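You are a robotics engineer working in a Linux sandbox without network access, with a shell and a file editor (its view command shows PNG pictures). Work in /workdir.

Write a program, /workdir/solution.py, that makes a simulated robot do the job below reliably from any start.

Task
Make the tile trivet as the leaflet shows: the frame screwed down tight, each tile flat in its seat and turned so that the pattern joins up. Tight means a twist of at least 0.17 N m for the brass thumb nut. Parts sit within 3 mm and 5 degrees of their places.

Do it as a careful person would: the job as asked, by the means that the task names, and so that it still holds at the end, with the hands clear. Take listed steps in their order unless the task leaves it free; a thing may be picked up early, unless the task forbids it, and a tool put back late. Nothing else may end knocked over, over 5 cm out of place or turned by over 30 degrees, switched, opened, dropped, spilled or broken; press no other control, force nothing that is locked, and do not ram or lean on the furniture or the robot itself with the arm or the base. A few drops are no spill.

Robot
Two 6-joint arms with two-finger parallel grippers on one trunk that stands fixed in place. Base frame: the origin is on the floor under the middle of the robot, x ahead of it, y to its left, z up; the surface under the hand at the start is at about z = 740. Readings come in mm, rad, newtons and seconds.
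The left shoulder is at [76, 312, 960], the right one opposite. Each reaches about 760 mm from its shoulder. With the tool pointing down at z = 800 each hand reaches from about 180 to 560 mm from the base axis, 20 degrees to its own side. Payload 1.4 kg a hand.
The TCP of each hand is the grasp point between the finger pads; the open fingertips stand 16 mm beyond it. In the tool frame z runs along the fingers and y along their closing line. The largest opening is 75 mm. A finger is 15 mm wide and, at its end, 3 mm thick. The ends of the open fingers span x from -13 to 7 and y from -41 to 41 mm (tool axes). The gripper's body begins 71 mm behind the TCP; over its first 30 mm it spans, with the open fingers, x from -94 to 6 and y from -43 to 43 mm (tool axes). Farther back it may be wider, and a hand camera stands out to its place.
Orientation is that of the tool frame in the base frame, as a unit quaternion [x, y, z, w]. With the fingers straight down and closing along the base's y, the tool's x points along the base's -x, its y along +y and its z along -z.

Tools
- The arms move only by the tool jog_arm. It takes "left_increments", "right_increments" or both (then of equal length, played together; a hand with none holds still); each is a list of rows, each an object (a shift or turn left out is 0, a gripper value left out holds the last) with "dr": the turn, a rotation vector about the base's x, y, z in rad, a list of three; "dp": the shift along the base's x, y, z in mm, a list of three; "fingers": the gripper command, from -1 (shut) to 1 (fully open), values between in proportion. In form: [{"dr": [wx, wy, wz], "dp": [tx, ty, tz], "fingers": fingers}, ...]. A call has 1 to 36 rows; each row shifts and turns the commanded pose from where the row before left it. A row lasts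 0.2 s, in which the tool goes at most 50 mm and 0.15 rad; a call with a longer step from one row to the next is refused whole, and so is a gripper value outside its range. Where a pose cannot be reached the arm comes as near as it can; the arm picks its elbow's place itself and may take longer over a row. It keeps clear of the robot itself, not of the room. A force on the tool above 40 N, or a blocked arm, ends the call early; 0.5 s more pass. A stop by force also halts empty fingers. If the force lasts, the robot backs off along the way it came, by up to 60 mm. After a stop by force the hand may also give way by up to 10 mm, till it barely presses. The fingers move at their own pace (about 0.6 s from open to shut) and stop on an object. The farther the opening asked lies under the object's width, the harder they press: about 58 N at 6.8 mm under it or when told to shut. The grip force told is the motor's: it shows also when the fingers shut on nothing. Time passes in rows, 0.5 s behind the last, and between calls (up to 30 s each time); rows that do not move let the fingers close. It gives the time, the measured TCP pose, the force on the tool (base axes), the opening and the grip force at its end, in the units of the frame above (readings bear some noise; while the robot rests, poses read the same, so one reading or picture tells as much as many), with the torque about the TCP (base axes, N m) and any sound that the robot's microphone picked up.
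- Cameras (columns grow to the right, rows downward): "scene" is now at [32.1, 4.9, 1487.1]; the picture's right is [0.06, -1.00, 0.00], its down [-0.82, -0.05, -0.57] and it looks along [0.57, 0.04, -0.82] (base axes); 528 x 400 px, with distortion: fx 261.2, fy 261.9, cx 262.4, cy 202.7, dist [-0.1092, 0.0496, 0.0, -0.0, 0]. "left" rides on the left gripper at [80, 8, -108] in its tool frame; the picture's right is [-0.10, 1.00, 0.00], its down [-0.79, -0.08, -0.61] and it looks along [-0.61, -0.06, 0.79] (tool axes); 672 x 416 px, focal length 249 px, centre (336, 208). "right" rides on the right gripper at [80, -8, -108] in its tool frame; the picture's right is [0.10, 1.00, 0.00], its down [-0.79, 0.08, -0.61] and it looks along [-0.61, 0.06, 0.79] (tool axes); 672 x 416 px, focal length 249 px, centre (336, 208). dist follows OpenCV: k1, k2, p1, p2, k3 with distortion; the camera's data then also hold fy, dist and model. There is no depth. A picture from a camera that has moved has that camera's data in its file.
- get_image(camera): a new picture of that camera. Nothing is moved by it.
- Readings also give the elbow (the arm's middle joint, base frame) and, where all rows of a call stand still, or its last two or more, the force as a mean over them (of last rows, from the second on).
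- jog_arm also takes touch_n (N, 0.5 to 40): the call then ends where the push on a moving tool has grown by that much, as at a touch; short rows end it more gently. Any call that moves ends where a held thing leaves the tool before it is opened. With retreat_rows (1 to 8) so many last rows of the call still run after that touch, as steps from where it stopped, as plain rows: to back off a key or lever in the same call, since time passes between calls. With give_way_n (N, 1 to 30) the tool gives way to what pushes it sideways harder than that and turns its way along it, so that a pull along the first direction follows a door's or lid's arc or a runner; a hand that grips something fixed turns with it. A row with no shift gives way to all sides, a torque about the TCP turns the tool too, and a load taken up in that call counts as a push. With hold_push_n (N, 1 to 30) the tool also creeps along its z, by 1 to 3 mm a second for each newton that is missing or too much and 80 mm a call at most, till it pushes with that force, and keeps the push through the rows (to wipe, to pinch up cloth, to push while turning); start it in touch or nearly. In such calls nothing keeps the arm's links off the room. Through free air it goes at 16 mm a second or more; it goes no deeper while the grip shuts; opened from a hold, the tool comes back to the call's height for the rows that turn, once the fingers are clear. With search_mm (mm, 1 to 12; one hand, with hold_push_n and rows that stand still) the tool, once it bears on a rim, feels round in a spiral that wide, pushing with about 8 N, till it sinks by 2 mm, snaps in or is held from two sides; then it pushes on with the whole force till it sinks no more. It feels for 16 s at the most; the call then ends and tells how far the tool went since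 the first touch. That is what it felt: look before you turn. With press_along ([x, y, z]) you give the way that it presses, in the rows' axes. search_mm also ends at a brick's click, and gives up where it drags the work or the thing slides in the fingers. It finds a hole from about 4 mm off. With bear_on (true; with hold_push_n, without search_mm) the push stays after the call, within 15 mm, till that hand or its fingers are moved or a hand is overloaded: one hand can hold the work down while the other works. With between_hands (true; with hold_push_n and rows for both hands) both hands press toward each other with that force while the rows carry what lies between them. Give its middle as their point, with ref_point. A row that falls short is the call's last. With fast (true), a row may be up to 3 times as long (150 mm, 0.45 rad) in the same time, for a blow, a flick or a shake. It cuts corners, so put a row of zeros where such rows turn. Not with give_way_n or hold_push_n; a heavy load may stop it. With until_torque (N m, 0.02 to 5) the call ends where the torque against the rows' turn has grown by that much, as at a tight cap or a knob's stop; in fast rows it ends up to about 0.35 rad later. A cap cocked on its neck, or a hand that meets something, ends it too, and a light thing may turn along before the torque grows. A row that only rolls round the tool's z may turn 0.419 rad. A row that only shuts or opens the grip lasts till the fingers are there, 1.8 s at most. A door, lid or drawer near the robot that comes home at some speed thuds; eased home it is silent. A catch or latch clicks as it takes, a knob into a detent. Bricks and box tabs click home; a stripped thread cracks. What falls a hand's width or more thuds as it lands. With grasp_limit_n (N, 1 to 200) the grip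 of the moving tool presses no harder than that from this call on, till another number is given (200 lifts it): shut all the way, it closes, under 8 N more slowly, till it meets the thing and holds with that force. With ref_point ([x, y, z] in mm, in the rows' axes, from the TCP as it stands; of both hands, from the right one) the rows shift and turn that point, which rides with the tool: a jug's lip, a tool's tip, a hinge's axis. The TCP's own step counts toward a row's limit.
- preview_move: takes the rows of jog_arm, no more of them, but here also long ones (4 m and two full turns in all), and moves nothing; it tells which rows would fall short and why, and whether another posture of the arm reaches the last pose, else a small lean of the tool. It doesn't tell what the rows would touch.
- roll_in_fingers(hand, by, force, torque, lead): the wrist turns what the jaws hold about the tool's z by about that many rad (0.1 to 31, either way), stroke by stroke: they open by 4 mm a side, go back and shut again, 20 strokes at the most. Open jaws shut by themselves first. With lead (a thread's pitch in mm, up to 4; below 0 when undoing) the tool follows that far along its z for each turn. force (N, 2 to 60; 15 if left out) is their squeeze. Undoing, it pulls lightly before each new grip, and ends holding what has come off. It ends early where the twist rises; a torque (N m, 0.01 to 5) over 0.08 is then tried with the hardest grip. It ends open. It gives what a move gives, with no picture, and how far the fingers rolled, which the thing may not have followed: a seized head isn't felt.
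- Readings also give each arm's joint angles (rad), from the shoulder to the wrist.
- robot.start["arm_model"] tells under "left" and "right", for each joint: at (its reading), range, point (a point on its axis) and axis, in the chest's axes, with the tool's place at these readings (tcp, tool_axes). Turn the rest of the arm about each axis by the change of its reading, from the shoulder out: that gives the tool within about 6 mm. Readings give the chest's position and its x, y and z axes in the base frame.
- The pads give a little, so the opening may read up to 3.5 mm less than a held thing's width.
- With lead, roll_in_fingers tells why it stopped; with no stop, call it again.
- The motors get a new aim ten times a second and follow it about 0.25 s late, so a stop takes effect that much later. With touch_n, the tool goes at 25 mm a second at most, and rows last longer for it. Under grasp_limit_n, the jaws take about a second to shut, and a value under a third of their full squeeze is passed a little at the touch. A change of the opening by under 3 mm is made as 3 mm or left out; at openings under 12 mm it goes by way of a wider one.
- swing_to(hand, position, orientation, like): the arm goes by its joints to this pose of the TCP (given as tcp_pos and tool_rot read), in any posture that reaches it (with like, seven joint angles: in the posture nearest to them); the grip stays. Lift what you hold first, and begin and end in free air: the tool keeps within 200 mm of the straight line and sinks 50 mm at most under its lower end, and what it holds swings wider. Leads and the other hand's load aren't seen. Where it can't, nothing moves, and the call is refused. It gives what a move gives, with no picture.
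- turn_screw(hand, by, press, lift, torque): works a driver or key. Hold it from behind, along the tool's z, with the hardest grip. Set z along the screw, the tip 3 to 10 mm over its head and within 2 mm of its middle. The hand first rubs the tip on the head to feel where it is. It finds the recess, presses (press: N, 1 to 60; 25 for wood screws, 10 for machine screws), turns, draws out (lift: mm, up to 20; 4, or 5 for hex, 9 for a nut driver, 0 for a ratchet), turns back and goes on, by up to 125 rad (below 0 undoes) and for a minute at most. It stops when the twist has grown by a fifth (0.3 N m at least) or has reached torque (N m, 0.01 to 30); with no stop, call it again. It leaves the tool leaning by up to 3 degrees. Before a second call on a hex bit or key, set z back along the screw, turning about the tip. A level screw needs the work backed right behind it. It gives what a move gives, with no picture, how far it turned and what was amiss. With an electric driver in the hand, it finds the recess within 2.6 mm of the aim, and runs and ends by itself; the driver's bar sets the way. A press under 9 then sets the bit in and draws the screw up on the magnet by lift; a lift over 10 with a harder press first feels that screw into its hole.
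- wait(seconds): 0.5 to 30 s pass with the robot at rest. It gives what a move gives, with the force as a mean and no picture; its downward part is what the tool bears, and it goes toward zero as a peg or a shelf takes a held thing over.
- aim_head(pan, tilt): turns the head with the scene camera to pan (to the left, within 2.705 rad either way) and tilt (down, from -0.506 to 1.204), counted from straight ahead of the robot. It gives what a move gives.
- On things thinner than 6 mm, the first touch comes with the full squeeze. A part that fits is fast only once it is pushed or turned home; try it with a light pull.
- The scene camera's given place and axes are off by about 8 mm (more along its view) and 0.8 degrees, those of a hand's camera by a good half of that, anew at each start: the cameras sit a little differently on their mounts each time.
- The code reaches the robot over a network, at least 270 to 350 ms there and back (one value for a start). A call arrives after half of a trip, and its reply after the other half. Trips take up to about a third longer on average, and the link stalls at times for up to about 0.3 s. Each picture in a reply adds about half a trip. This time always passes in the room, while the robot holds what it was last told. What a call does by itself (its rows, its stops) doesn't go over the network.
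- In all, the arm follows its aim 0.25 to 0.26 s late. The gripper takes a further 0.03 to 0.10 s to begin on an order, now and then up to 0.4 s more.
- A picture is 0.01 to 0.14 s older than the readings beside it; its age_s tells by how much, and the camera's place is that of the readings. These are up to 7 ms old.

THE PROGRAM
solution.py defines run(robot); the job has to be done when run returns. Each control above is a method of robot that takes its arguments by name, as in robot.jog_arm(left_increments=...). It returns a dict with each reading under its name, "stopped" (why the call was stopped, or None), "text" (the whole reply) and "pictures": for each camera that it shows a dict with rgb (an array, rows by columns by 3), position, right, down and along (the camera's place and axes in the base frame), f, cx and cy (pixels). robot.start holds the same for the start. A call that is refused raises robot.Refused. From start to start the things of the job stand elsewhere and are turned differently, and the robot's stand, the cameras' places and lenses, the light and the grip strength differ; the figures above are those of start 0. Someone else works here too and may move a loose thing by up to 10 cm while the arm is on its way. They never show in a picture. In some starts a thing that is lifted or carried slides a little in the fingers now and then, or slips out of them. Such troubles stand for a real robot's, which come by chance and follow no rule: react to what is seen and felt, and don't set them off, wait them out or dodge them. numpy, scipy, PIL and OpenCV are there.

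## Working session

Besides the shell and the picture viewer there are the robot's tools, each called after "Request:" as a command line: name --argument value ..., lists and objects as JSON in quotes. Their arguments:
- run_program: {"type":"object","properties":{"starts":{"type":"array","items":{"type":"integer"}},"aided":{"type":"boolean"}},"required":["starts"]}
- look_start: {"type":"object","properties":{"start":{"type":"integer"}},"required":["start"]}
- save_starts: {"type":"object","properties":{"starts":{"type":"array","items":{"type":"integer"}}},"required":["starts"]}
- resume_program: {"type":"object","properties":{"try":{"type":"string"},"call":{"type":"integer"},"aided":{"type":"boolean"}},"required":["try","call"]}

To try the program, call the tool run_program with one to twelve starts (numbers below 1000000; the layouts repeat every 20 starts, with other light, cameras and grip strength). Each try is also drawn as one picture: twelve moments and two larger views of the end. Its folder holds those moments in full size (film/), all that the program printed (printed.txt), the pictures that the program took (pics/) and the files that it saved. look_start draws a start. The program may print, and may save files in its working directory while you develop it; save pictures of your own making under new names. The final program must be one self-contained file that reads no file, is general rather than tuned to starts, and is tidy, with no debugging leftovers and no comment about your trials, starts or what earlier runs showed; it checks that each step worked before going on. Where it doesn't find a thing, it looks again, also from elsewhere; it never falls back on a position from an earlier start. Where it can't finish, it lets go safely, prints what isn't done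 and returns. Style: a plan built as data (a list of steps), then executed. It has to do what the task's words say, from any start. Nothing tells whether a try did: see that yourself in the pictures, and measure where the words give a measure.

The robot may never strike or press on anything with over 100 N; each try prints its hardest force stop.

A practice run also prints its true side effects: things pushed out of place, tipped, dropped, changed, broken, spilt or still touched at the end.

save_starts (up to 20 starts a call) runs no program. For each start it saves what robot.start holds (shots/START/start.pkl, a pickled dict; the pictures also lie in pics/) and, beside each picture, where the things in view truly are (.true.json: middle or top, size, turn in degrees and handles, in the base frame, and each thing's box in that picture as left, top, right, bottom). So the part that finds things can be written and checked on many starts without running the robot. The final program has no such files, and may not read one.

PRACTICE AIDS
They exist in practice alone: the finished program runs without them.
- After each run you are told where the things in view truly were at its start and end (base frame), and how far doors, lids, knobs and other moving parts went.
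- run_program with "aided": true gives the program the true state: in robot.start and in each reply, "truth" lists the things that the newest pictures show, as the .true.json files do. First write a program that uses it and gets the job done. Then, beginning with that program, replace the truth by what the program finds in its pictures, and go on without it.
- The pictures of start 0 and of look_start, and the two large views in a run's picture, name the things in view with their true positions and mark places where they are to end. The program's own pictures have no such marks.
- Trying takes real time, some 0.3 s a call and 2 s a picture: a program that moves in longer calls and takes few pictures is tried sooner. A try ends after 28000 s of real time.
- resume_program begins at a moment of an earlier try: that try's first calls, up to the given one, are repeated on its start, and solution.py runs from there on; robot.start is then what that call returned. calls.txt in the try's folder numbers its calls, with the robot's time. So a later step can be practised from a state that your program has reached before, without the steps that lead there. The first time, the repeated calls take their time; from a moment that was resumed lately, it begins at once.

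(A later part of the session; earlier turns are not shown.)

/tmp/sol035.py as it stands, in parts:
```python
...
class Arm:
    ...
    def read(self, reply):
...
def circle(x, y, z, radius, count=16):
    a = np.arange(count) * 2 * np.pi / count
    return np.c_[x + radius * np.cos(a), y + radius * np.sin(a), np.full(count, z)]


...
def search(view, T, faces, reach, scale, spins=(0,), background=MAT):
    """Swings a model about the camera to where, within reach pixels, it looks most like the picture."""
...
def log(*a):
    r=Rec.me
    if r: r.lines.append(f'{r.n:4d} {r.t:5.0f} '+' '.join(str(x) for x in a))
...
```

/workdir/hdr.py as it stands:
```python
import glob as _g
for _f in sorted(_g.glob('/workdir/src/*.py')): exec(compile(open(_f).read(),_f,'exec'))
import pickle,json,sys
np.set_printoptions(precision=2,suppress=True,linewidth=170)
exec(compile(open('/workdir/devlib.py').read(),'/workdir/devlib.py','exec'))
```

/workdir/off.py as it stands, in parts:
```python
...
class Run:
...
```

```bash
cd /workdir; sed -n '245,275p' runs/035_start107/log.txt | cut -c1-170; echo ...; sed -n '350,425p' runs/035_start107/log.txt | cut -c1-170
```

```text
 325   588 CHECKPOINT 325 put on the right rail
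 325   588 TAKE thumb nut right lean48 side0 az-15 tip[ 0.   0.  -2.5] final cost5.1
 327   594   with right lean48 side0 az-15 tip[ 0.   0.  -2.5] final cost4.1 [603.5 -471.3 754.1 | -0.0 0.0 -0.0] 
 329   597   tip off [-0.9 3.7 -0.7 | 0.3 0.2 -0.1]
 331   599   tip off [0.4 -1.0 16.7 | -0.1 0.0 -0.1]
 333   602   tip off [0.1 -1.2 0.5 | -0.1 -0.1 -0.2]
 334   605   closed 22.3 52.4
 336   607   held anew 0.98 None [0.0 -0.3 -0.4 | 0.0 0.0 -0.0]
 336   607   hold off [0.7 -0.3 -0.3 | -0.1 0.2 -0.0] 22.3
 336   607 INSERT far left nut drop 0 slant 0.0
 338   614   at [-8.9 3.3 6.0 | 0.9 2.2 0.6] hold [4.9 -0.2 14.0] 0.98
 338   614      miss [11.4 -4.7  3.3 -0.5 -1.  -0. ]
 340   616   at [-8.9 3.2 6.1 | 0.7 2.2 0.5] hold [4.8 -0.2 14.0] 0.98
 340   616      miss [11.4 -4.6  3.3 -0.4 -1.  -0. ]
 342   619   at [-8.9 3.3 6.1 | 0.5 2.2 0.4] hold [4.9 -0.3 14.0] 0.98
 342   619      miss [11.4 -4.6  3.3 -0.3 -1.  -0. ]
 344   621   at [-9.0 3.2 5.9 | 0.7 2.1 -0.1] hold [4.9 -0.3 14.0] 0.98
 344   621      miss [11.4 -4.6  3.4 -0.4 -1.   0. ]
 346   623   at [-9.0 3.2 5.8 | 0.6 2.1 -0.2] hold [4.9 -0.3 14.0] 0.98
 346   623      miss [11.4 -4.6  3.4 -0.3 -1.   0. ]
 348   626   at [-8.9 3.2 5.8 | 0.5 2.1 -0.3] hold [4.9 -0.3 14.0] 0.98
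 348   626      miss [11.3 -4.6  3.5 -0.3 -1.   0. ]
 350   628   at [-9.0 3.3 5.8 | 0.6 2.1 -0.4] hold [4.9 -0.3 14.0] 0.98
 350   628      miss [11.5 -4.7  3.4 -0.4 -1.   0. ]
 352   630   at [-9.0 3.2 5.7 | 0.6 2.1 -0.4] hold [4.9 -0.3 14.0] 0.98
 352   630      miss [11.4 -4.6  3.5 -0.3 -1.   0. ]
 354   633   at [-9.1 3.2 5.8 | 0.6 2.1 -0.4] hold [4.9 -0.3 14.0] 0.98
 354   633      miss [11.6 -4.6  3.5 -0.3 -1.   0. ]
 356   635   at [-9.1 3.3 5.7 | 0.4 2.1 -0.5] hold [4.9 -0.2 14.0] 0.98
 356   635      miss [11.5 -4.7  3.5 -0.2 -1.   0. ]
 358   637   at [-9.0 3.3 5.7 | 0.8 2.1 -1.0] hold [4.9 -0.3 14.0] 0.98
...
 432   724   not in
 434   726   at [-9.0 3.0 6.4 | 0.5 2.0 -0.3] hold [4.9 -0.3 14.0] 1.0
 434   726      miss [18.  -4.1  3.1 -0.3 -1.   0. ]
 436   729   at [-8.9 3.1 5.6 | 0.5 1.9 -0.3] hold [4.9 -0.3 14.0] 1.0
 436   729      miss [17.6 -4.4  3.6 -0.3 -0.9  0. ]
 438   732   at [-8.9 3.4 4.9 | 0.5 3.3 -0.1] hold [4.9 -0.2 14.0] 0.93
 438   732      miss [17.3 -4.8  3.9 -0.2 -1.6  0. ]
 440   734   at [-9.1 3.3 5.0 | 0.7 3.3 -0.4] hold [4.9 -0.3 14.0] 0.93
 440   734      miss [17.5 -4.6  3.9 -0.4 -1.6  0. ]
 442   736   at [-9.0 3.5 5.0 | 0.6 3.2 -0.4] hold [4.9 -0.1 14.0] 0.94
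 442   736      miss [17.4 -4.9  3.9 -0.4 -1.6  0. ]
 444   739   at [-9.0 3.6 5.0 | 0.6 3.2 -0.4] hold [4.9 -0.1 14.0] 0.94
 444   739      miss [17.4 -5.1  3.9 -0.4 -1.6  0. ]
 446   741   at [-9.0 3.6 4.9 | 0.6 3.2 -0.4] hold [4.9 -0.2 14.0] 0.94
 446   741      miss [17.3 -5.   3.9 -0.3 -1.6  0. ]
 448   744   at [-9.0 3.7 5.0 | 0.6 3.2 -0.5] hold [4.9 -0.1 14.0] 0.94
 448   744      miss [17.4 -5.1  3.9 -0.4 -1.6  0. ]
 450   746   at [-9.0 3.8 5.0 | 0.6 3.2 -0.5] hold [4.9 -0.1 14.0] 0.94
 450   746      miss [17.4 -5.3  3.9 -0.3 -1.6  0. ]
 452   748   at [-8.9 3.8 5.0 | 0.9 3.2 -1.0] hold [4.9 -0.1 14.0] 0.94
 452   748      miss [17.3 -5.3  3.9 -0.5 -1.6  0. ]
 454   751   at [-8.9 3.8 5.0 | 0.8 3.2 -1.0] hold [4.9 -0.1 14.0] 0.94
 454   751      miss [17.3 -5.3  3.9 -0.5 -1.6  0. ]
 456   753   at [-8.9 3.8 5.0 | 0.8 3.2 -1.0] hold [4.9 -0.2 14.0] 0.94
 456   753      miss [17.3 -5.3  3.9 -0.4 -1.6  0. ]
 458   756   at [-8.9 3.9 5.0 | 0.8 3.2 -1.1] hold [4.9 -0.1 14.0] 0.94
 458   756      miss [17.3 -5.5  3.9 -0.4 -1.6  0. ]
 460   758   at [-8.9 4.0 5.0 | 0.8 3.2 -1.1] hold [4.9 -0.1 14.0] 0.94
 460   758      miss [17.3 -5.6  3.9 -0.4 -1.6  0. ]
 462   760   at [-8.9 3.9 5.0 | 0.7 3.3 -1.1] hold [4.9 -0.2 14.0] 0.93
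 462   760      miss [17.2 -5.5  3.9 -0.4 -1.6  0. ]
 464   762   at [-8.9 4.0 5.2 | 0.7 4.2 -1.1] hold [4.9 -0.1 14.0] 0.89
 464   762   not in
 466   765   at [-9.4 3.8 5.5 | 0.7 4.4 -1.1] hold [4.9 -0.3 14.0] 0.89
 466   765      miss [ 5.6 -5.5  3.6 -0.4 -2.2  0. ]
 468   768   at [-9.0 1.7 5.6 | 0.1 1.4 -0.0] hold [5.0 -0.2 14.0] 1.02
 468   768      miss [ 5.1 -2.5  3.6 -0.  -0.6  0. ]
 469   768   at [-9.0 1.7 5.5 | 0.1 1.4 0.0] hold [5.0 -0.2 14.0] 1.02
 473   774   weak seated 0.48 60
 473   774   seated [0.4 0.9 -0.2 | -0.3 -0.0 -0.0] height -0.2 0.48 
 473   774 CHECKPOINT 473 put on the far left nut
 473   774 TIGHTEN far left nut left 32 -28 lean 48
 476   788   weak seated 0.39 82
 476   788   seated [-0.0 -0.9 0.9 | -0.0 0.1 0.0] height 0.9 0.39 
 478   791   weak seated 0.41 75
 478   791   seated [-0.4 -1.9 1.6 | -0.1 -0.1 0.0] height 1.6 0.41 
 478   791   tip off [-1.8 -0.5 -1.7 | 0.1 0.3 -0.2]
 479   793   rim 0.0
 484   801   weak seated 0.42 72
 484   801   seated [-0.0 -0.8 -0.6 | -0.1 -0.0 0.0] height -0.6 0.42 
 486   804   weak seated 0.46 67
 486   804   seated [0.1 -2.7 -0.2 | -0.0 0.0 0.0] height -0.2 0.46 
 486   804   tip off [-0.7 -1.4 0.8 | 0.2 0.1 -0.1]
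 487   806   rim 0.0
 492   815   weak seated 0.17 71
 492   815   seated [0.1 -0.9 -1.6 | 0.0 0.0 0.0] height -1.6 0.17 
 494   818   weak seated 0.5 74
 494   818   seated [-0.0 -2.9 -3.3 | -0.2 0.0 0.0] height -3.3 0.5 
 494   818   tip off [0.9 0.4 -1.1 | 0.3 0.2 0.1]
 495   820   rim 4.7
 500   828   seated [-0.2 -2.2 -5.9 | -0.2 -0.1 0.0] height -5.9 0.6 
 502   831   weak seated 0.55 74
 502   831   seated [0.2 -1.9 -0.5 | 0.0 0.1 0.0] height -0.5 0.55 
 502   831   tip off [0.1 0.2 -1.8 | 0.3 0.1 0.1]
 503   833   rim 4.7
 508   841   seated [-0.2 -1.1 -6.3 | -0.3 0.0 -0.0] height -6.3 0.61 
 510   844   weak seated 0.58 79
 510   844   seated [-0.1 -0.4 -3.6 | -0.3 0.1 0.0] height -3.6 0.58 
 510   844   tip off [-1.3 -0.1 -1.4 | 0.4 0.4 -0.0]
 511   846   rim 4.7
 516   854   weak seated 0.58 60
 516   854   seated [-0.1 -0.9 -7.1 | -0.2 0.0 -0.0] height -7.1 0.58 
 518   857   weak seated 0.51 77
 518   857   seated [-0.1 -0.4 -4.3 | -0.3 0.1 -0.0] height -4.3 0.51 
 518   857   tip off [0.2 -0.3 0.1 | 0.1 0.2 0.0]
 519   859   rim 4.7
```

```bash
cd /workdir; sed -n '276,350p' runs/035_start107/log.txt | cut -c1-150 | grep -v miss
```

```text
 360   640   at [-9.0 3.3 5.6 | 0.7 2.1 -1.1] hold [4.9 -0.2 14.0] 0.98
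 362   642   at [-9.1 3.3 5.6 | 0.6 2.1 -1.1] hold [4.9 -0.3 14.0] 0.98
 364   644   at [-9.1 3.3 5.6 | 0.6 2.1 -1.1] hold [4.9 -0.2 14.0] 0.98
 366   647   at [-9.1 3.3 5.6 | 0.5 2.1 -1.1] hold [4.9 -0.3 14.0] 0.98
 368   649   at [-9.1 3.4 4.9 | 0.5 2.2 -1.1] hold [4.9 -0.2 14.0] 0.98
 368   649   not in
 370   652   at [-9.1 3.3 5.1 | 0.5 2.2 -1.1] hold [4.9 -0.2 14.0] 0.98
 372   654   at [-9.1 3.3 5.2 | 0.5 2.2 -1.1] hold [4.9 -0.2 14.0] 0.98
 374   656   at [-9.1 3.3 5.2 | 0.5 2.2 -1.1] hold [4.9 -0.2 14.0] 0.98
 376   659   at [-9.1 3.4 5.1 | 0.6 2.2 -1.3] hold [4.9 -0.2 14.0] 0.98
 378   661   at [-9.1 3.4 5.1 | 0.5 2.2 -1.3] hold [4.9 -0.2 14.0] 0.98
 380   663   at [-9.1 3.5 5.1 | 0.6 2.2 -1.5] hold [4.9 -0.1 14.0] 0.98
 382   666   at [-9.1 3.5 5.0 | 0.6 2.2 -1.5] hold [4.9 -0.1 14.0] 0.98
 384   668   at [-9.0 3.4 4.9 | 0.6 2.2 -1.5] hold [4.9 -0.2 14.0] 0.97
 386   670   at [-9.0 3.5 4.9 | 0.6 2.2 -1.5] hold [4.9 -0.1 14.0] 0.98
 388   672   at [-9.0 3.5 4.9 | 0.6 2.2 -1.5] hold [4.9 -0.2 14.0] 0.98
 390   675   at [-9.0 3.6 4.9 | 0.8 2.2 -1.9] hold [4.9 -0.2 14.0] 0.98
 392   677   at [-9.0 3.6 5.0 | 0.8 2.2 -1.9] hold [4.9 -0.1 14.0] 0.98
 394   680   at [-9.0 3.6 4.9 | 0.7 2.2 -1.9] hold [4.9 -0.1 14.0] 0.98
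 396   682   at [-9.0 3.7 4.9 | 0.7 2.2 -1.9] hold [4.9 -0.1 14.0] 0.98
 398   684   at [-9.0 3.7 4.9 | 0.7 2.2 -2.0] hold [4.9 -0.1 14.0] 0.98
 400   686   at [-9.0 3.8 5.0 | 0.7 2.5 -1.9] hold [4.9 -0.1 14.0] 0.97
 400   686   not in
 402   689   at [-9.0 3.4 6.9 | 0.7 2.7 -1.9] hold [4.9 -0.4 14.0] 0.96
 404   692   at [-9.0 3.0 4.8 | 0.1 2.2 0.5] hold [4.9 -0.2 14.0] 0.99
 406   694   at [-9.1 2.9 4.8 | 0.5 2.1 -0.0] hold [4.9 -0.2 14.0] 0.99
 408   696   at [-9.1 2.9 4.8 | 0.5 2.2 -0.0] hold [4.9 -0.2 14.0] 0.99
 410   698   at [-9.1 3.0 4.8 | 0.5 2.1 -0.2] hold [4.9 -0.2 14.0] 0.99
 412   701   at [-9.0 3.0 4.7 | 0.5 2.1 -0.1] hold [4.9 -0.2 14.0] 0.99
 414   703   at [-9.0 3.1 4.8 | 0.5 2.1 -0.2] hold [4.9 -0.1 14.0] 0.99
 416   706   at [-9.1 3.0 4.8 | 0.5 2.1 -0.2] hold [4.9 -0.2 14.0] 0.99
 418   708   at [-9.1 3.0 4.8 | 0.5 2.1 -0.2] hold [4.9 -0.2 14.0] 0.99
 420   710   at [-9.2 3.0 4.8 | 0.6 2.1 -0.3] hold [4.9 -0.2 14.0] 0.99
 422   712   at [-9.1 3.0 4.8 | 0.6 2.1 -0.3] hold [4.9 -0.2 14.0] 0.99
 424   715   at [-9.1 3.0 4.8 | 0.6 2.1 -0.3] hold [4.9 -0.2 14.0] 0.99
 426   717   at [-9.1 3.1 4.8 | 0.5 2.0 -0.3] hold [4.9 -0.2 14.0] 1.0
 428   720   at [-9.1 3.1 4.8 | 0.5 2.0 -0.3] hold [4.9 -0.1 14.0] 1.0
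 430   722   at [-9.0 3.1 4.8 | 0.5 2.0 -0.3] hold [4.9 -0.2 14.0] 1.0
 432   724   at [-9.1 3.2 4.8 | 0.5 2.0 -0.3] hold [4.9 -0.1 14.0] 1.0
 432   724   not in
```

```bash
cd /workdir; cat > full.py <<'EOF'
# full.py RUN n,n cols scale : whole pictures with the fits' points
exec(open('off.py').read())
r=Run(sys.argv[1]); ims=[]; k=float(sys.argv[4]); cols=int(sys.argv[3])
for n in map(int,sys.argv[2].split(',')):
    c=r.calls[n-1]; im=cv2.resize(cv2.imread(r.F[n]),None,fx=k,fy=k,interpolation=cv2.INTER_CUBIC); txt=str(n)
    for t in r.traces:
        if t['n']==n and t['px'] is not None:
            txt+=f" {t['what']} {t['agree']:.2f}"
            if os.environ.get('PTS'):
                for p,hh in zip(t['px'].astype(float),t['hits']): cv2.circle(im,tuple(int(x) for x in (p+.5)*k-.5),1,(0,220,0) if hh else (0,0,255),-1)
    cv2.putText(im,txt[:70],(3,16),0,.55,(0,0,255),2); ims.append(im)
H=max(i.shape[0] for i in ims); W=max(i.shape[1] for i in ims); ims=[np.pad(i,((0,H-i.shape[0]),(0,W-i.shape[1]),(0,0))) for i in ims]
while len(ims)%cols: ims.append(ims[0]*0)
cv2.imwrite('v/o.png',np.vstack([np.hstack(ims[i:i+cols]) for i in range(0,len(ims),cols)]))
EOF
sed -i 's/^exec(open(.off.py.).read())/import os\n&/' full.py; PTS=1 python3 full.py 035_start107 338,473,476,508 2 1.3; sed -n '150,245p' runs/035_start107/log.txt | cut -c1-150 | grep -v "miss\| at \["
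```

```text
 202   363 INSERT right rail drop 0.0 slant 0.0
 225   390   shove [-0.7 -1.1]
 227   393   wiggle
 230   400   shove [ 0.3 -0.7]
 232   403   wiggle
 235   409   not in
 243   418   shove [ 0.9 -0.2]
 245   421   wiggle
 248   427   shove [-0.6 -0.3]
 250   430   wiggle
 253   437   not in
 267   461   seated [-0.7 0.1 2.0 | 2.9 1.5 0.0] height 4.4 0.91 
 267   461   pressing 0.9 [('right', 24, [0.33, 0.64, 1.77, 0.33, -0.01, -0.04])]
 267   461 RUB right 5
 273   474   tip off [-0.7 -0.9 -2.3 | -0.3 0.1 -0.1]
 276   481   slid [-2.4 -1.3 -3.1 | -0.6 0.5 -1.0] [ 0. -0.] [-0.4, -0.1, 2.2]
 278   485   pressing 1.0 [('right', 24, [0.28, 0.85, 1.42, 0.49, -0.0, -0.04])]
 280   488   seated [0.5 0.5 2.4 | 2.3 -1.3 0.3] height 4.5 0.81 
 280   488   pressing 1.0 [('right', 24, [0.32, 0.65, 1.77, 0.33, -0.01, -0.04])]
 280   488 RUB right 7
 284   498   tip off [-0.6 -0.4 0.5 | 0.0 -0.0 -0.4]
 287   504   slid [-0.3 -0.2 0.8 | -0.1 0.5 -1.2] [-0. -0.] [-0.2, 0.1, 1.7]
 289   508   pressing 1.0 [('right', 24, [0.28, 0.85, 1.42, 0.49, -0.0, -0.04])]
 291   512   seated [0.9 -0.0 2.9 | 2.3 -1.3 0.2] height 5.0 0.88 
 291   512   pressing 1.3 [('right', 33, [0.26, 0.95, 1.26, 0.39, -0.01, -0.05])]
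 291   512 RUB right 9
 296   522   tip off [0.4 0.9 0.2 | -0.2 -0.0 -0.0]
 299   529   slid [5.4 -2.0 -0.5 | -0.1 -1.2 -1.2] [-0. -0.] [-0.4, 0.5, 1.2]
 301   532   pressing 1.0 [('right', 24, [0.28, 0.85, 1.42, 0.49, -0.0, -0.04])]
 303   535   seated [0.1 -0.8 4.5 | 2.4 1.3 0.3] height 6.5 0.85 
 303   535 TROUBLE put on the right rail : the right rail does not sit in its seat 
 311   550   board moved [0.1 0.4 0.0 | -0.0 0.0 0.0] 0.88
 311   550   found middle tile 0.61 [440.8 121.6 754. ] 75 
 311   550   found edge tile 0.69 [584.4 105.7 754. ] 150 
 311   550   found edge tile 0.66 [526.6 213.4 754. ] -90 
 311   550   found edge tile 0.65 [696.1 175.5 754. ] 60 
 311   550   found edge tile 0.64 [320.5 242.1 746. ] -165 
 311   550   found corner tile 0.73 [308.4 119.  746. ] -180 
 311   550   found corner tile 0.67 [466.8 359.  754. ] -75 
 311   550   found corner tile 0.66 [444.8 215.4 754. ] -75 
 311   550   found corner tile 0.63 [708.1 277.2 754. ] -120 
 311   550   found dark rail 0.55 [ 533.  -165.5  773.5] 0 astray
 311   550   found thumb nut 0.75 [ 354.8 -342.8  748. ] 0 
 311   550   found thumb nut 0.75 [ 600.4 -460.7  756. ] 0 
 311   550   found thumb nut 0.74 [ 296.3 -387.2  748. ] 0 
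 311   550   found thumb nut 0.7 [ 696.1 -404.9  756. ] 0 
 311   550   pressing 2.0 [('right', 24, [0.28, 0.85, 1.42, 0.49, -0.0, -0.04])]
 313   563   seated [0.2 -0.8 4.3 | 1.6 1.3 0.3] height 6.4 0.83 
 313   563   pressing 1.0 [('right', 24, [0.32, 0.64, 1.77, 0.34, -0.01, -0.04])]
 313   563 RUB right 5
 318   573   tip off [1.2 1.0 -2.0 | 0.2 -0.1 -0.1]
 321   580   slid [-0.8 -1.4 -5.1 | 0.0 0.5 -1.2] [ 0. -0.] [-1.0, -0.4, 1.4]
 323   584   pressing 1.0 [('right', 24, [0.28, 0.85, 1.42, 0.49, -0.0, -0.04])]
 325   588   seated [0.8 0.0 0.6 | 1.3 0.4 0.0] height 1.3 0.91 
 325   588 CHECKPOINT 325 put on the right rail
```

View /workdir/v/o.png

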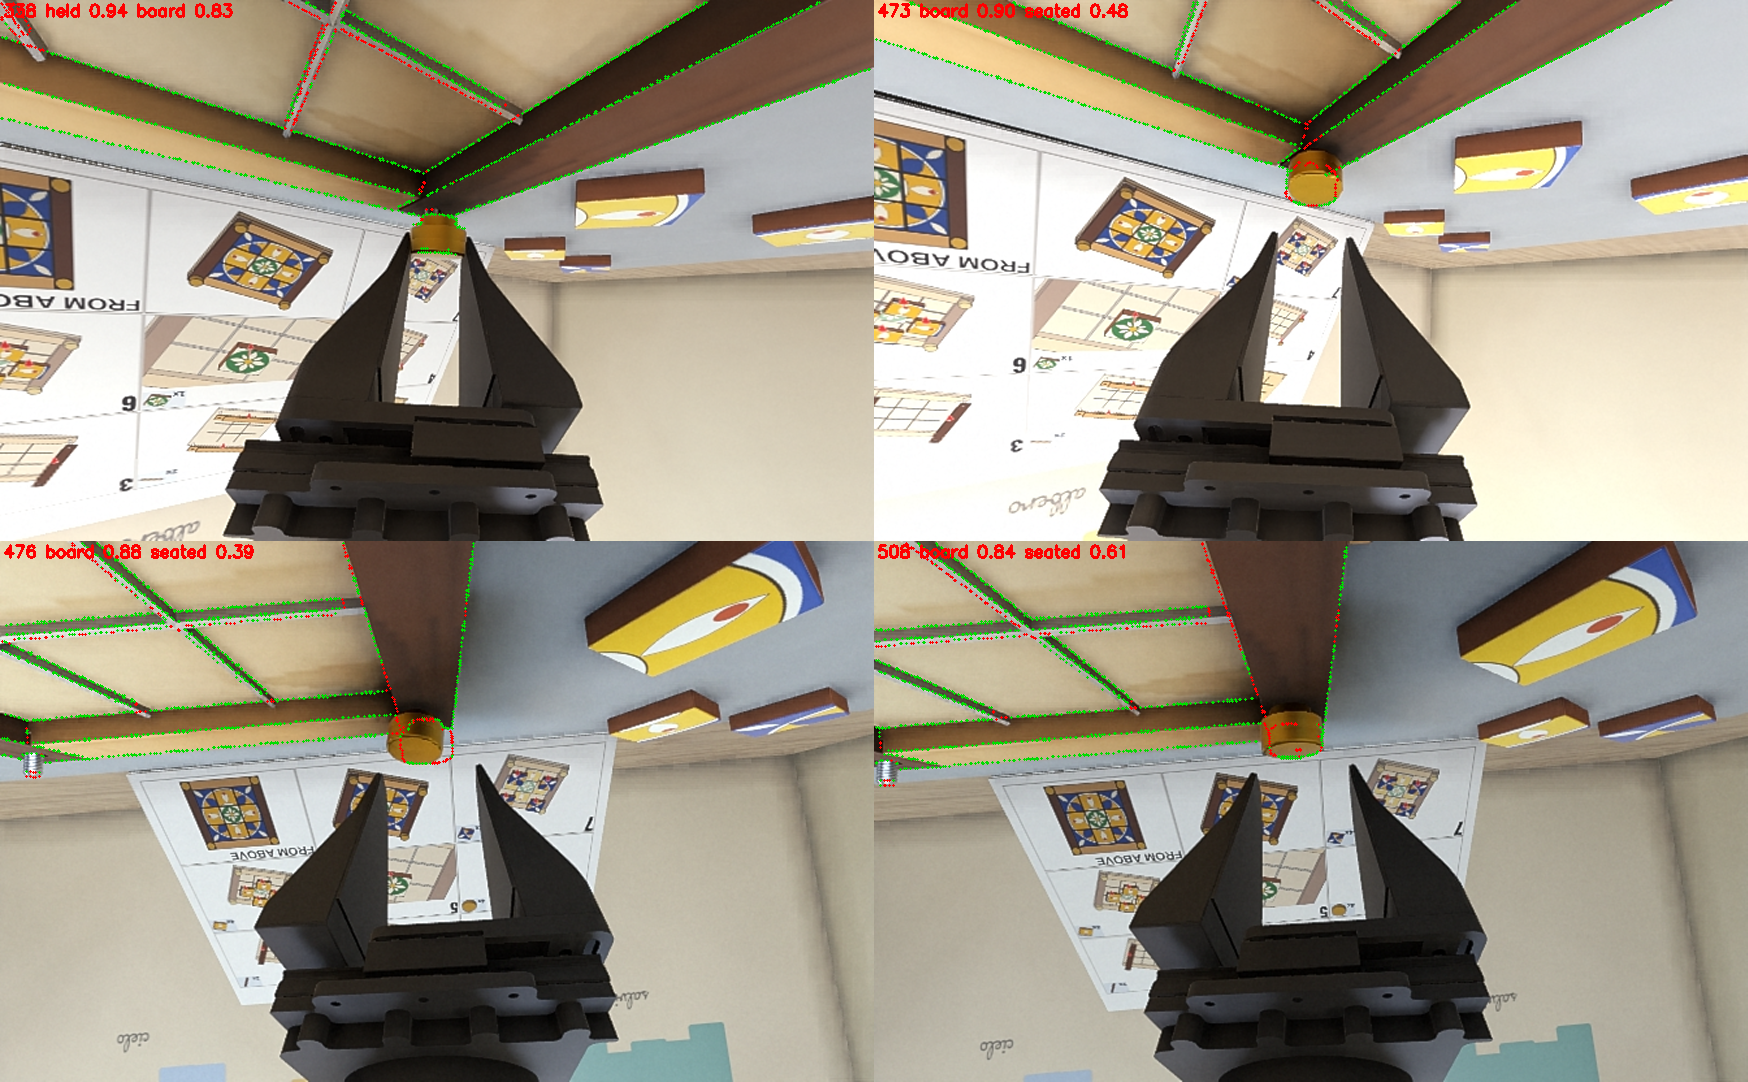

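```bash
cd /workdir; cat src/h_plan.py; grep -n "THREAD\|STUD_\|class Gate\|Gate(" src/*.py; sed -n 1,124p src/d_models.py | grep -n -i "nut\|stud" ; python3 - <<'EOF'
import glob,re
rows=[]
for d in sorted(glob.glob('runs/03[345]_*')):
    L=open(d+'/log.txt').read().splitlines()
    for i,l in enumerate(L):
        if 'INSERT' in l and 'nut' in l:
            hand=next(x for x in L[i::-1] if ' with ' in x).split()[3]
            a=next((x for x in L[i+1:i+4] if ' at [' in x),None)
            if a: 
                v=[float(t) for t in re.search(r'at \[(.*?)\|',a).group(1).split()]; rows.append((v[2],v,d[5:],' '.join(l.split()[3:5]),hand,a.split()[-1]))
rows.sort()
for r in rows[:14]: print(r)
import numpy as np
print(len(rows),np.percentile([r[0] for r in rows],[5,25,50,75,95]))
EOF
```

```text
# ---------------------------------------------------------------- the seats

RAIL_TOP, LAP, THREAD = 11.0, 5.5, 5.5  # heights: the frame, its half laps, a nut that only sits on its thread


def rail_seat(name, x, y):
    """Light rails lie near and far, dark ones left and right; a dark one passes the laps best a little outward."""
    if x:
        return Seat(name, LIGHT_RAIL, shift(x * STUD, 0, LAP) @ turn(z=np.pi / 2), [Gate(0, 0, STUD_HEIGHT, 0.7)])
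    studs, laps = Gate(0, 0, STUD_HEIGHT - LAP, 0.7), Gate(0, 0.4 * y, LAP, 0.9, 1.2, (0, 0))
    return Seat(name, DARK_RAIL, shift(0, y * STUD, LAP), [studs, laps])


def nut_seat(name, x, y):
    """A nut's distance from the camera is the least sure, so it is also tried nearer and farther."""
    gate = Gate(0, 0, STUD_HEIGHT - RAIL_TOP - 0.7, 0.7, tries=(0, 2.2, -2.2, 4.4, -4.4))
    return Seat(name, NUT, shift(x * STUD, y * STUD, RAIL_TOP + 8), [gate], THREAD)


def tile_seat(name, x, y):
    """An outer tile has to go between the frame and its neighbours before it gets to the ribs."""
    kind = TILES[abs(x) + abs(y)]
    outward = np.arctan2(y, x) - (np.pi / 4 if kind is CORNER_TILE else 0)
    gates = [Gate(-1.2 * x, -1.2 * y, kind.size[2], 1.0)] if x or y else []
    return Seat(name, kind, shift(x * PITCH, y * PITCH, kind.size[2] / 2) @ turn(z=outward), gates)


RAIL_SEATS = [rail_seat("far rail", 1, 0), rail_seat("near rail", -1, 0), rail_seat("left rail", 0, 1), rail_seat("right rail", 0, -1)]
NUT_SEATS = [nut_seat("far left nut", 1, 1), nut_seat("far right nut", 1, -1),
             nut_seat("near left nut", -1, 1), nut_seat("near right nut", -1, -1)]
TILE_SEATS = [tile_seat("middle tile", 0, 0),
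              tile_seat("far tile", 1, 0), tile_seat("left tile", 0, 1), tile_seat("right tile", 0, -1), tile_seat("near tile", -1, 0),
              tile_seat("far left tile", 1, 1), tile_seat("far right tile", 1, -1),
              tile_seat("near left tile", -1, 1), tile_seat("near right tile", -1, -1)]
SEATS = RAIL_SEATS + NUT_SEATS + TILE_SEATS
src/d_models.py:11:STUD, STUD_HEIGHT = 91.0, 21.0
src/d_models.py:28:        faces += lathe(a * STUD, b * STUD, [(2.9, 0), (2.9, STUD_HEIGHT - 1.5), (2.1, STUD_HEIGHT)], STEEL, 12, side_shade=0.8)
src/g_route.py:16:class Gate:
src/g_route.py:108:        boxes.append(block((a * STUD - 4, a * STUD + 4), (b * STUD - 4, b * STUD + 4), BOARD_Z + STUD_HEIGHT))
src/h_plan.py:4:RAIL_TOP, LAP, THREAD = 11.0, 5.5, 5.5  # heights: the frame, its half laps, a nut that only sits on its thread
src/h_plan.py:10:        return Seat(name, LIGHT_RAIL, shift(x * STUD, 0, LAP) @ turn(z=np.pi / 2), [Gate(0, 0, STUD_HEIGHT, 0.7)])
src/h_plan.py:11:    studs, laps = Gate(0, 0, STUD_HEIGHT - LAP, 0.7), Gate(0, 0.4 * y, LAP, 0.9, 1.2, (0, 0))
src/h_plan.py:17:    gate = Gate(0, 0, STUD_HEIGHT - RAIL_TOP - 0.7, 0.7, tries=(0, 2.2, -2.2, 4.4, -4.4))
src/h_plan.py:18:    return Seat(name, NUT, shift(x * STUD, y * STUD, RAIL_TOP + 8), [gate], THREAD)
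src/h_plan.py:25:    gates = [Gate(-1.2 * x, -1.2 * y, kind.size[2], 1.0)] if x or y else []
src/j_work.py:525:THREAD_PITCH = 1.0
src/j_work.py:542:        if agree < 0.25 and height > THREAD - 1.5 * THREAD_PITCH:  # farther down, the thread holds it
src/j_work.py:612:            part.T = shift(z=THREAD_PITCH * turned / (2 * np.pi)) @ part.T
5:PINE, WALNUT, BRASS, RUBBER = (215, 170, 110), (118, 74, 64), (140, 100, 25), (35, 32, 32)
11:STUD, STUD_HEIGHT = 91.0, 21.0
28:        faces += lathe(a * STUD, b * STUD, [(2.9, 0), (2.9, STUD_HEIGHT - 1.5), (2.1, STUD_HEIGHT)], STEEL, 12, side_shade=0.8)
37:        faces.append(Face(circle(s * STUD, 0, lap[1] + 0.05, 3.6), np.array([0, 0, 1.0]), np.float32(colour) * 0.3))
41:def nut_faces(edge_on=False):
42:    """Seen nearly edge on, a nut's polished top is as pale as the room, with a dark rim."""
117:DARK_RAIL = Kind("dark rail", (206, 24, 11), np.pi, rail_faces(WALNUT, (0.1, 5.3)), 2)
118:NUT = Kind("thumb nut", (24, 24, 16), 15 * DEG, nut_faces(), 4)
123:EDGE_ON_NUT_FACES = nut_faces(edge_on=True)
(-0.2, [-1.5, -0.5, -0.2], '033_start72', 'far right', 'right', '1.0')
(6.0, [-8.9, 3.3, 6.0], '035_start107', 'far left', 'right', '0.98')
(6.5, [-7.3, 5.7, 6.5], '035_start103', 'far left', 'right', '0.93')
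(8.2, [-5.0, 8.6, 8.2], '033_start72', 'far right', 'right', '1.04')
(8.7, [-5.8, -3.1, 8.7], '035_start104', 'near left', 'right', '1.06')
(9.1, [-5.5, -0.2, 9.1], '035_start103', 'far left', 'right', '0.96')
(9.4, [-3.1, 0.6, 9.4], '034_start95', 'near left', 'right', '1.27')
(9.5, [-3.5, -0.7, 9.5], '033_start72', 'near left', 'right', '1.33')
(9.6, [-3.1, 7.7, 9.6], '034_start98', 'far right', 'right', '0.87')
(9.7, [-4.1, 2.7, 9.7], '035_start101', 'far left', 'right', '0.95')
(9.7, [-3.0, -2.7, 9.7], '035_start117', 'near right', 'right', '2.13')
(9.9, [-4.8, 0.8, 9.9], '034_start94', 'far left', 'right', '0.86')
(9.9, [-4.6, 4.5, 9.9], '034_start83', 'far left', 'right', '0.97')
(10.0, [-6.1, -4.1, 10.0], '033_start62', 'near left', 'right', '0.89')
146 [ 9.525 11.6   13.15  14.1   16.175]
```

```bash
cd /workdir; sed -n 150,310p src/b_arm.py
```

```text
    def tool(self):
        return self.true_pose(self.q)

    def joints_for(self, T):
        q = inverse(self.name, pose(-self.calibration[8:]) @ T, JOINT_LOW[2] + self.calibration[2] + self.calibration[7])
        return q - self.joint_errors(q - self.calibration[:6], self.calibration)

    def margin(self, T):
        """How far (rad) the joints stay from their ends; nearness to the robot's stand counts likewise."""
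        q, true_bend = self.joints_for(T), inverse(self.name, pose(-self.calibration[8:]) @ T)[2]
        return min(joint_margin(q) - 0.03, true_bend - JOINT_LOW[2], room_from_stand(self.name, q) / 70)

    def lead(self, q, direction):
        """How far the command has to run ahead of joints that move in these directions."""
        width = FRICTION + LOAD_FRICTION * abs(gravity_load(q)[0])
        return direction * np.where(direction > 0, width[0], width[1])

    def rows_between(self, first, last):
        """As few rows as lead from one joint command to another."""
        for count in itertools.count(2):
            poses = [forward(self.name, q) for q in np.linspace(first, last, count)]
            steps = [gap(b, a) for a, b in zip(poses, poses[1:])]
            if all(norm(d[:3]) < 45 and norm(d[3:]) < 0.14 for d in steps):
                return [{"dp": d[:3].tolist(), "dr": d[3:].tolist()} for d in steps]

    def send(self, commands, fingers=None, **options):
        """Plays joint commands as rows; fingers maps the index of a command to an opening."""
        rows, last = [], self.command
        for index, command in enumerate(commands):
            command = np.clip(command, JOINT_LOW, JOINT_HIGH)
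            new = self.rows_between(last, command)
            if fingers and index in fingers:
                new[0]["fingers"] = float(np.clip(2 * fingers[index] / FULL_OPENING - 1, -1, 1))
            rows += new
            last = command
        self.command = last
        for first in range(0, len(rows), 36):
            self.read(self.robot.jog_arm(**{self.name + "_increments": rows[first:first + 36]}, **options))
            if self.reply["stopped"] or "out of reach" in self.reply["text"]:
                self.command = self.q.copy()
                raise Stopped(f"the {self.name} arm was {self.reply['stopped'] or 'out of reach'}")

    def take_command(self):
        """Sets the commanded pose anew, a little above where the hand is: stops and fixed things shift it."""
        self.command = self.q.copy()
        for lift in (10, 30, 0):
            q = inverse(self.name, shift(z=lift) @ forward(self.name, self.q), JOINT_LOW[2] + 0.05)
            q = np.clip(q, JOINT_LOW + 0.05, JOINT_HIGH - 0.05)
            T = forward(self.name, q)
            try:
                self.read(self.robot.swing_to(hand=self.name, position=T[:3, 3].tolist(),
                                              orientation=Rotation.from_matrix(T[:3, :3]).as_quat().tolist()))
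            except self.robot.Refused:
                continue
            self.command = q
            return

    def leading(self, path, start):
        """Commands that make the joints follow the path from start on."""
        steps = np.diff([start] + list(path), axis=0)
        running = RUNNING_FRICTION * np.clip(np.abs(steps).sum(0) / 0.12, 0, 1)
        directions = np.clip(steps / 1.5e-3, -1, 1)
        return [q + self.lead(q, direction) + running * direction for q, direction in zip(path, directions)]

    def line(self, start, goal, step=40.0, spin=0.13):
        """Joint waypoints along a straight line of the tool, slower toward its end."""
        whole = gap(goal, start)
        count = max(norm(whole[:3]) / step, norm(whole[3:]) / spin, 1e-3)
        ease = [count - left for left in (0.75, 0.2) if left < count]
        marks = (list(np.linspace(0, ease[0], int(np.ceil(ease[0])) + 1)[1:-1]) if ease else []) + ease + [count]
        return [self.joints_for(blend(start, goal, mark / count)) for mark in marks]

    def follow(self, path, opening=None, opening_at=0):
        """Runs along joint waypoints and leaves the command where it holds the joints still."""
        commands = self.leading(path, self.q)
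        self.boost *= 0.8
        self.send(commands + [commands[-1]] * 2 + [path[-1]], None if opening is None else {opening_at: opening})

    def nudge(self, change):
        """A small step of some joints while the others stay stuck: a short pulse that just frees them."""
        start, direction = self.q, np.sign(change)
        if np.abs(change).max() > LONGEST_PULSE:
            return self.follow([start + change])
        ways = np.array([direction > 0, direction < 0])
        pulse = BREAKAWAY * self.lead(start, direction) + 0.85 * change / PULSE_GAIN + direction * (self.boost * ways).sum(0)
        self.send([start + pulse, start + change])
        short = (start + 0.85 * change - self.q) * direction
        self.boost = np.clip(self.boost + ways * np.clip(0.5 * short / PULSE_GAIN, -4e-3, 4e-3), -8e-3, 14e-3)

    def fall(self, part):
        """How something in the hand moves for each mm that the shoulder alone lifts it."""
        way = gap(self.true_pose(self.q + 1e-4 * SHOULDER) @ part, self.tool @ part)
        return way / way[2]

    def sink(self, depth):
        """Lowers the hand with the shoulder alone: how far is not exact, but the way is."""
        self.follow([self.q + SHOULDER * depth / span(self.name, self.tool[:, 3])])

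    def wiggle(self, press, sway, turns=2):
        """Bears down with so many newtons and sways the wrist in a circle, so that a part finds its way."""
        start, out = self.q, span(self.name, self.tool[:, 3])
        down = self.lead(start, SHOULDER) + SHOULDER * press * out / STIFFNESS[1]
        width = self.lead(start, np.ones(6)) * 1.25 + sway / np.array([np.inf, np.inf, np.inf, 240, 170, 250])
        angles = np.arange(8 * turns) * np.pi / 4
        rounds = [start + down + width * [0, 0, 0, np.cos(a), np.sin(a), np.sin(1.5 * a)] for a in angles]
        self.send(rounds + [start + down] * 2 + [start])
        self.send([self.q])

    def scrape(self, tools, press):
        """Runs the fingertips along tool poses, bearing down with so many newtons and pulling along the way."""
        path = [self.joints_for(T) for T in tools]
        commands, ahead = [], np.diff([apply(T, TIP) for T in tools[:1] + tools], axis=0)
        for q, command, way in zip(path, self.leading(path, self.q), ahead):
            force = press * (SLIDING * way / max(norm(way), 1) - [0, 0, 1])
            commands.append(command + force @ jacobian(lambda j: self.true_pose(j) @ pose(TIP), q)[:3] / STIFFNESS)
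        self.send([(self.q + commands[0]) / 2, commands[0]] + commands + [commands[-1], path[-1]])

    def twist(self, axis, start, first, last, **options):
        """Turns a gripped thing about an axis, bearing down a little; the angles count from the start pose."""
        path = [self.joints_for(shift(z=-min(2, 3 * abs(a))) @ swung(axis, a, start)) for a in eased(first, last, 0.125)]
        commands = self.leading(path, self.q)
        self.send(commands + [commands[-1]] * 2, **options)
        return self.reply[self.name + "_wrist_torque"][2]

    def best_step(self, goal, part, weight):
        """The joint step expected to leave the least weighted error of a point that the hand carries."""
        error = weight @ gap(goal @ part, self.tool @ part)
        J = weight @ jacobian(lambda q: self.true_pose(q) @ part, self.q)
        noise = (J ** 2).sum(0) * SCATTER ** 2
        best = (error @ error, np.zeros(6))
        for used in SUBSETS:
            A = J[:, used]
            step = np.linalg.solve(A.T @ A + np.eye(used.sum()) * 0.03 / 0.03 ** 2, A.T @ error)
            cost = norm(error - A @ step) ** 2 + noise[used].sum()
            if cost < best[0]:
                best = (cost, np.zeros(6))
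                best[1][used] = step
        return best[1]

    def miss(self, goal, part, weight):
        return float(np.abs(weight @ gap(goal @ part, self.tool @ part)).max())

    def settle(self, goal, weight, part=pose(TIP), tries=5):
        """Brings the tool to the goal, going by the readings, till the weighted error is under one."""
        for _ in range(tries):
            if self.miss(goal, part, weight) < 1:
                return True
            step = self.best_step(goal, part, weight)
            if not step.any():
                break
            self.nudge(step)
        return self.miss(goal, part, weight) < 1

    def set_fingers(self, opening, rows=3, **options):
        self.send([self.command] * rows, {0: opening}, **options)


def tolerance(frame, mm, degrees):
    """Weights for errors, from what is allowed along and about the axes of a frame."""
    return np.diag(1 / np.r_[mm, np.array(degrees) * DEG]) @ np.kron(np.eye(2), frame[:3, :3].T)
```

```bash
cd /workdir; L=runs/035_start103/log.txt; a=$(grep -n "INSERT far left nut" $L | head -1 | cut -d: -f1); sed -n "$((a-3)),$((a+50))p" $L | cut -c1-140 | grep -v "miss\|found"; echo; grep -n "thumb nut" $L | grep -v TROUBLE | cut -c1-120 | head -60
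```

```text
 228   400   closed 22.4 55.2
 230   402   held anew 0.94 None [0.1 1.2 -0.3 | -0.0 0.0 0.0]
 230   402   hold off [-1.3 1.2 2.8 | -1.8 -0.5 0.6] 22.4
 230   402 INSERT far left nut drop 0 slant 0.0
 232   410   at [-5.5 -0.2 9.1 | -0.1 1.2 0.2] hold [2.7 0.8 17.0] 0.96
 234   412   at [0.5 -0.3 13.7 | -0.1 -0.5 0.4] hold [2.6 0.6 17.0] 0.96
 236   414   at [-1.3 -0.3 7.1 | -0.1 0.1 0.2] hold [2.7 0.9 17.0] 0.96
 237   414   at [-1.4 -0.3 7.1 | -0.1 0.1 0.2] hold [2.7 0.9 17.0] 0.96
 239   417   at [-1.3 -0.3 7.1 | -0.1 0.1 0.2] hold [2.7 0.9 17.0] 0.96
 241   420   at [-1.3 -0.3 7.1 | -0.1 0.0 0.2] hold [2.7 0.9 17.0] 0.96
 244   426   at [0.4 -0.4 7.4 | -0.0 -0.4 0.2] hold [2.6 1.0 17.0] 0.96
 250   438   weak seated 0.24 89
 250   438   seated [-0.1 0.6 6.0 | 0.1 -0.0 -0.0] height 6.0 0.24 
 250   438 TROUBLE put on the far left nut : the far left nut is not in its seat 
 256   450   board moved [0.1 0.4 0.0 | -0.0 -0.0 -0.0] 0.93
 258   462 SEARCH (np.float64(628.6095164961908), np.float64(12.29795164222733), 757.0)
 258   462   odd 0.09 0.39 58
 258   462   odd 0.28 0.42 58
 258   462   odd 0.65 1.01 63
 261   476 SEARCH [532.2 -80.8 757. ]
 263   482 SEARCH (380, -450, 757.0)
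 263   482   odd 0.52 0.58 60
 265   489 SEARCH (600, -450, 757.0)
 267   495 SEARCH (380, -200, 757.0)
 267   495   odd 1.18 0.0 3
 269   502 SEARCH (600, -200, 757.0)
 272   513 SEARCH (380, 50, 757.0)
 272   513   odd 0.36 0.34 0
 272   513   odd 0.6 0.6 0
 272   513   odd 0.41 0.55 58
 272   513   odd 0.78 0.69 58
 274   523 SEARCH (600, 50, 757.0)
 274   523   odd 0.52 1.01 59
 274   523   odd 0.1 0.41 58
 276   533 SEARCH (380, 300, 757.0)
 276   533   odd 0.32 0.55 82
 276   533   odd 0.46 0.82 58
 278   541 SEARCH (600, 300, 757.0)
 278   541   odd 0.27 0.33 59
 278   541   odd 0.56 0.68 82

36:  40    80   found thumb nut 0.77 [ 483.9 -564.6  748. ] 0 
37:  40    80   found thumb nut 0.72 [ 600.4 -458.8  756. ] 0 
38:  40    80   found thumb nut 0.7 [ 391.1 -496.   748. ] 0 
39:  40    80   found thumb nut 0.67 [ 690.1 -436.8  756. ] 0 
155: 178   310   found thumb nut 0.75 [ 483.9 -564.6  748. ] 0 
156: 178   310   found thumb nut 0.72 [ 600.4 -458.8  756. ] 0 
157: 178   310   found thumb nut 0.69 [ 391.1 -496.   748. ] 0 
158: 178   310   found thumb nut 0.66 [ 690.1 -436.8  756. ] 0 
182: 212   370 TAKE thumb nut right lean48 side0 az-30 tip[ 0.   0.  -2.5] final cost5.1
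216: 256   450   found thumb nut 0.76 [ 483.9 -564.6  748. ] 0 
217: 256   450   found thumb nut 0.71 [ 600.4 -458.8  756. ] 0 
218: 256   450   found thumb nut 0.66 [ 690.1 -436.8  756. ] 0 
244: 278   541 TAKE thumb nut right lean48 side0 az-15 tip[ 0.   0.  -2.5] final cost6.1
404: 443   760 ASIDE thumb nut [343.4  -6.8 759.9]
415: 450   781   found thumb nut 0.76 [ 483.9 -564.6  748. ] 0 
416: 450   781   found thumb nut 0.66 [ 690.1 -436.8  756. ] 0 
417: 450   781   found thumb nut 0.5 [342.7  -3.9 748. ] 0 
439: 469   858 TAKE thumb nut right lean44 side0 az-30 tip[-0.1  0.  -2.5] final cost6.1
597: 729  1396 TAKE thumb nut right lean33 side0 az45 tip[-1.6  0.  -2.5] final cost3.7
710: 919  1817 TAKE thumb nut right lean44 side0 az-15 tip[-0.1  0.  -2.5] final cost6.2
834:1094  2218   found thumb nut 0.71 [732.  115.6 756. ] 0 
838:1096  2235 DRAG thumb nut [742.9 118.5 753.1 | -22.2 -54.0 -40.8] [-15.5  58.    0. ] 
898:1134  2394   found thumb nut 0.24 [415.3  10.4 792.8] 0 
899:1134  2394 TAKE thumb nut right lean24 side0 az0 tip[-2.8  0.  -2.5] final cost3.3
1123:1261  2946   found thumb nut 0.23 [673.  211.7 756.2] 97 
1131:1276  2990 TAKE thumb nut left lean-1 side-90 az12 tip[-5.   0.1 -0. ] rough to [343.2   0. ] cost10.4
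```

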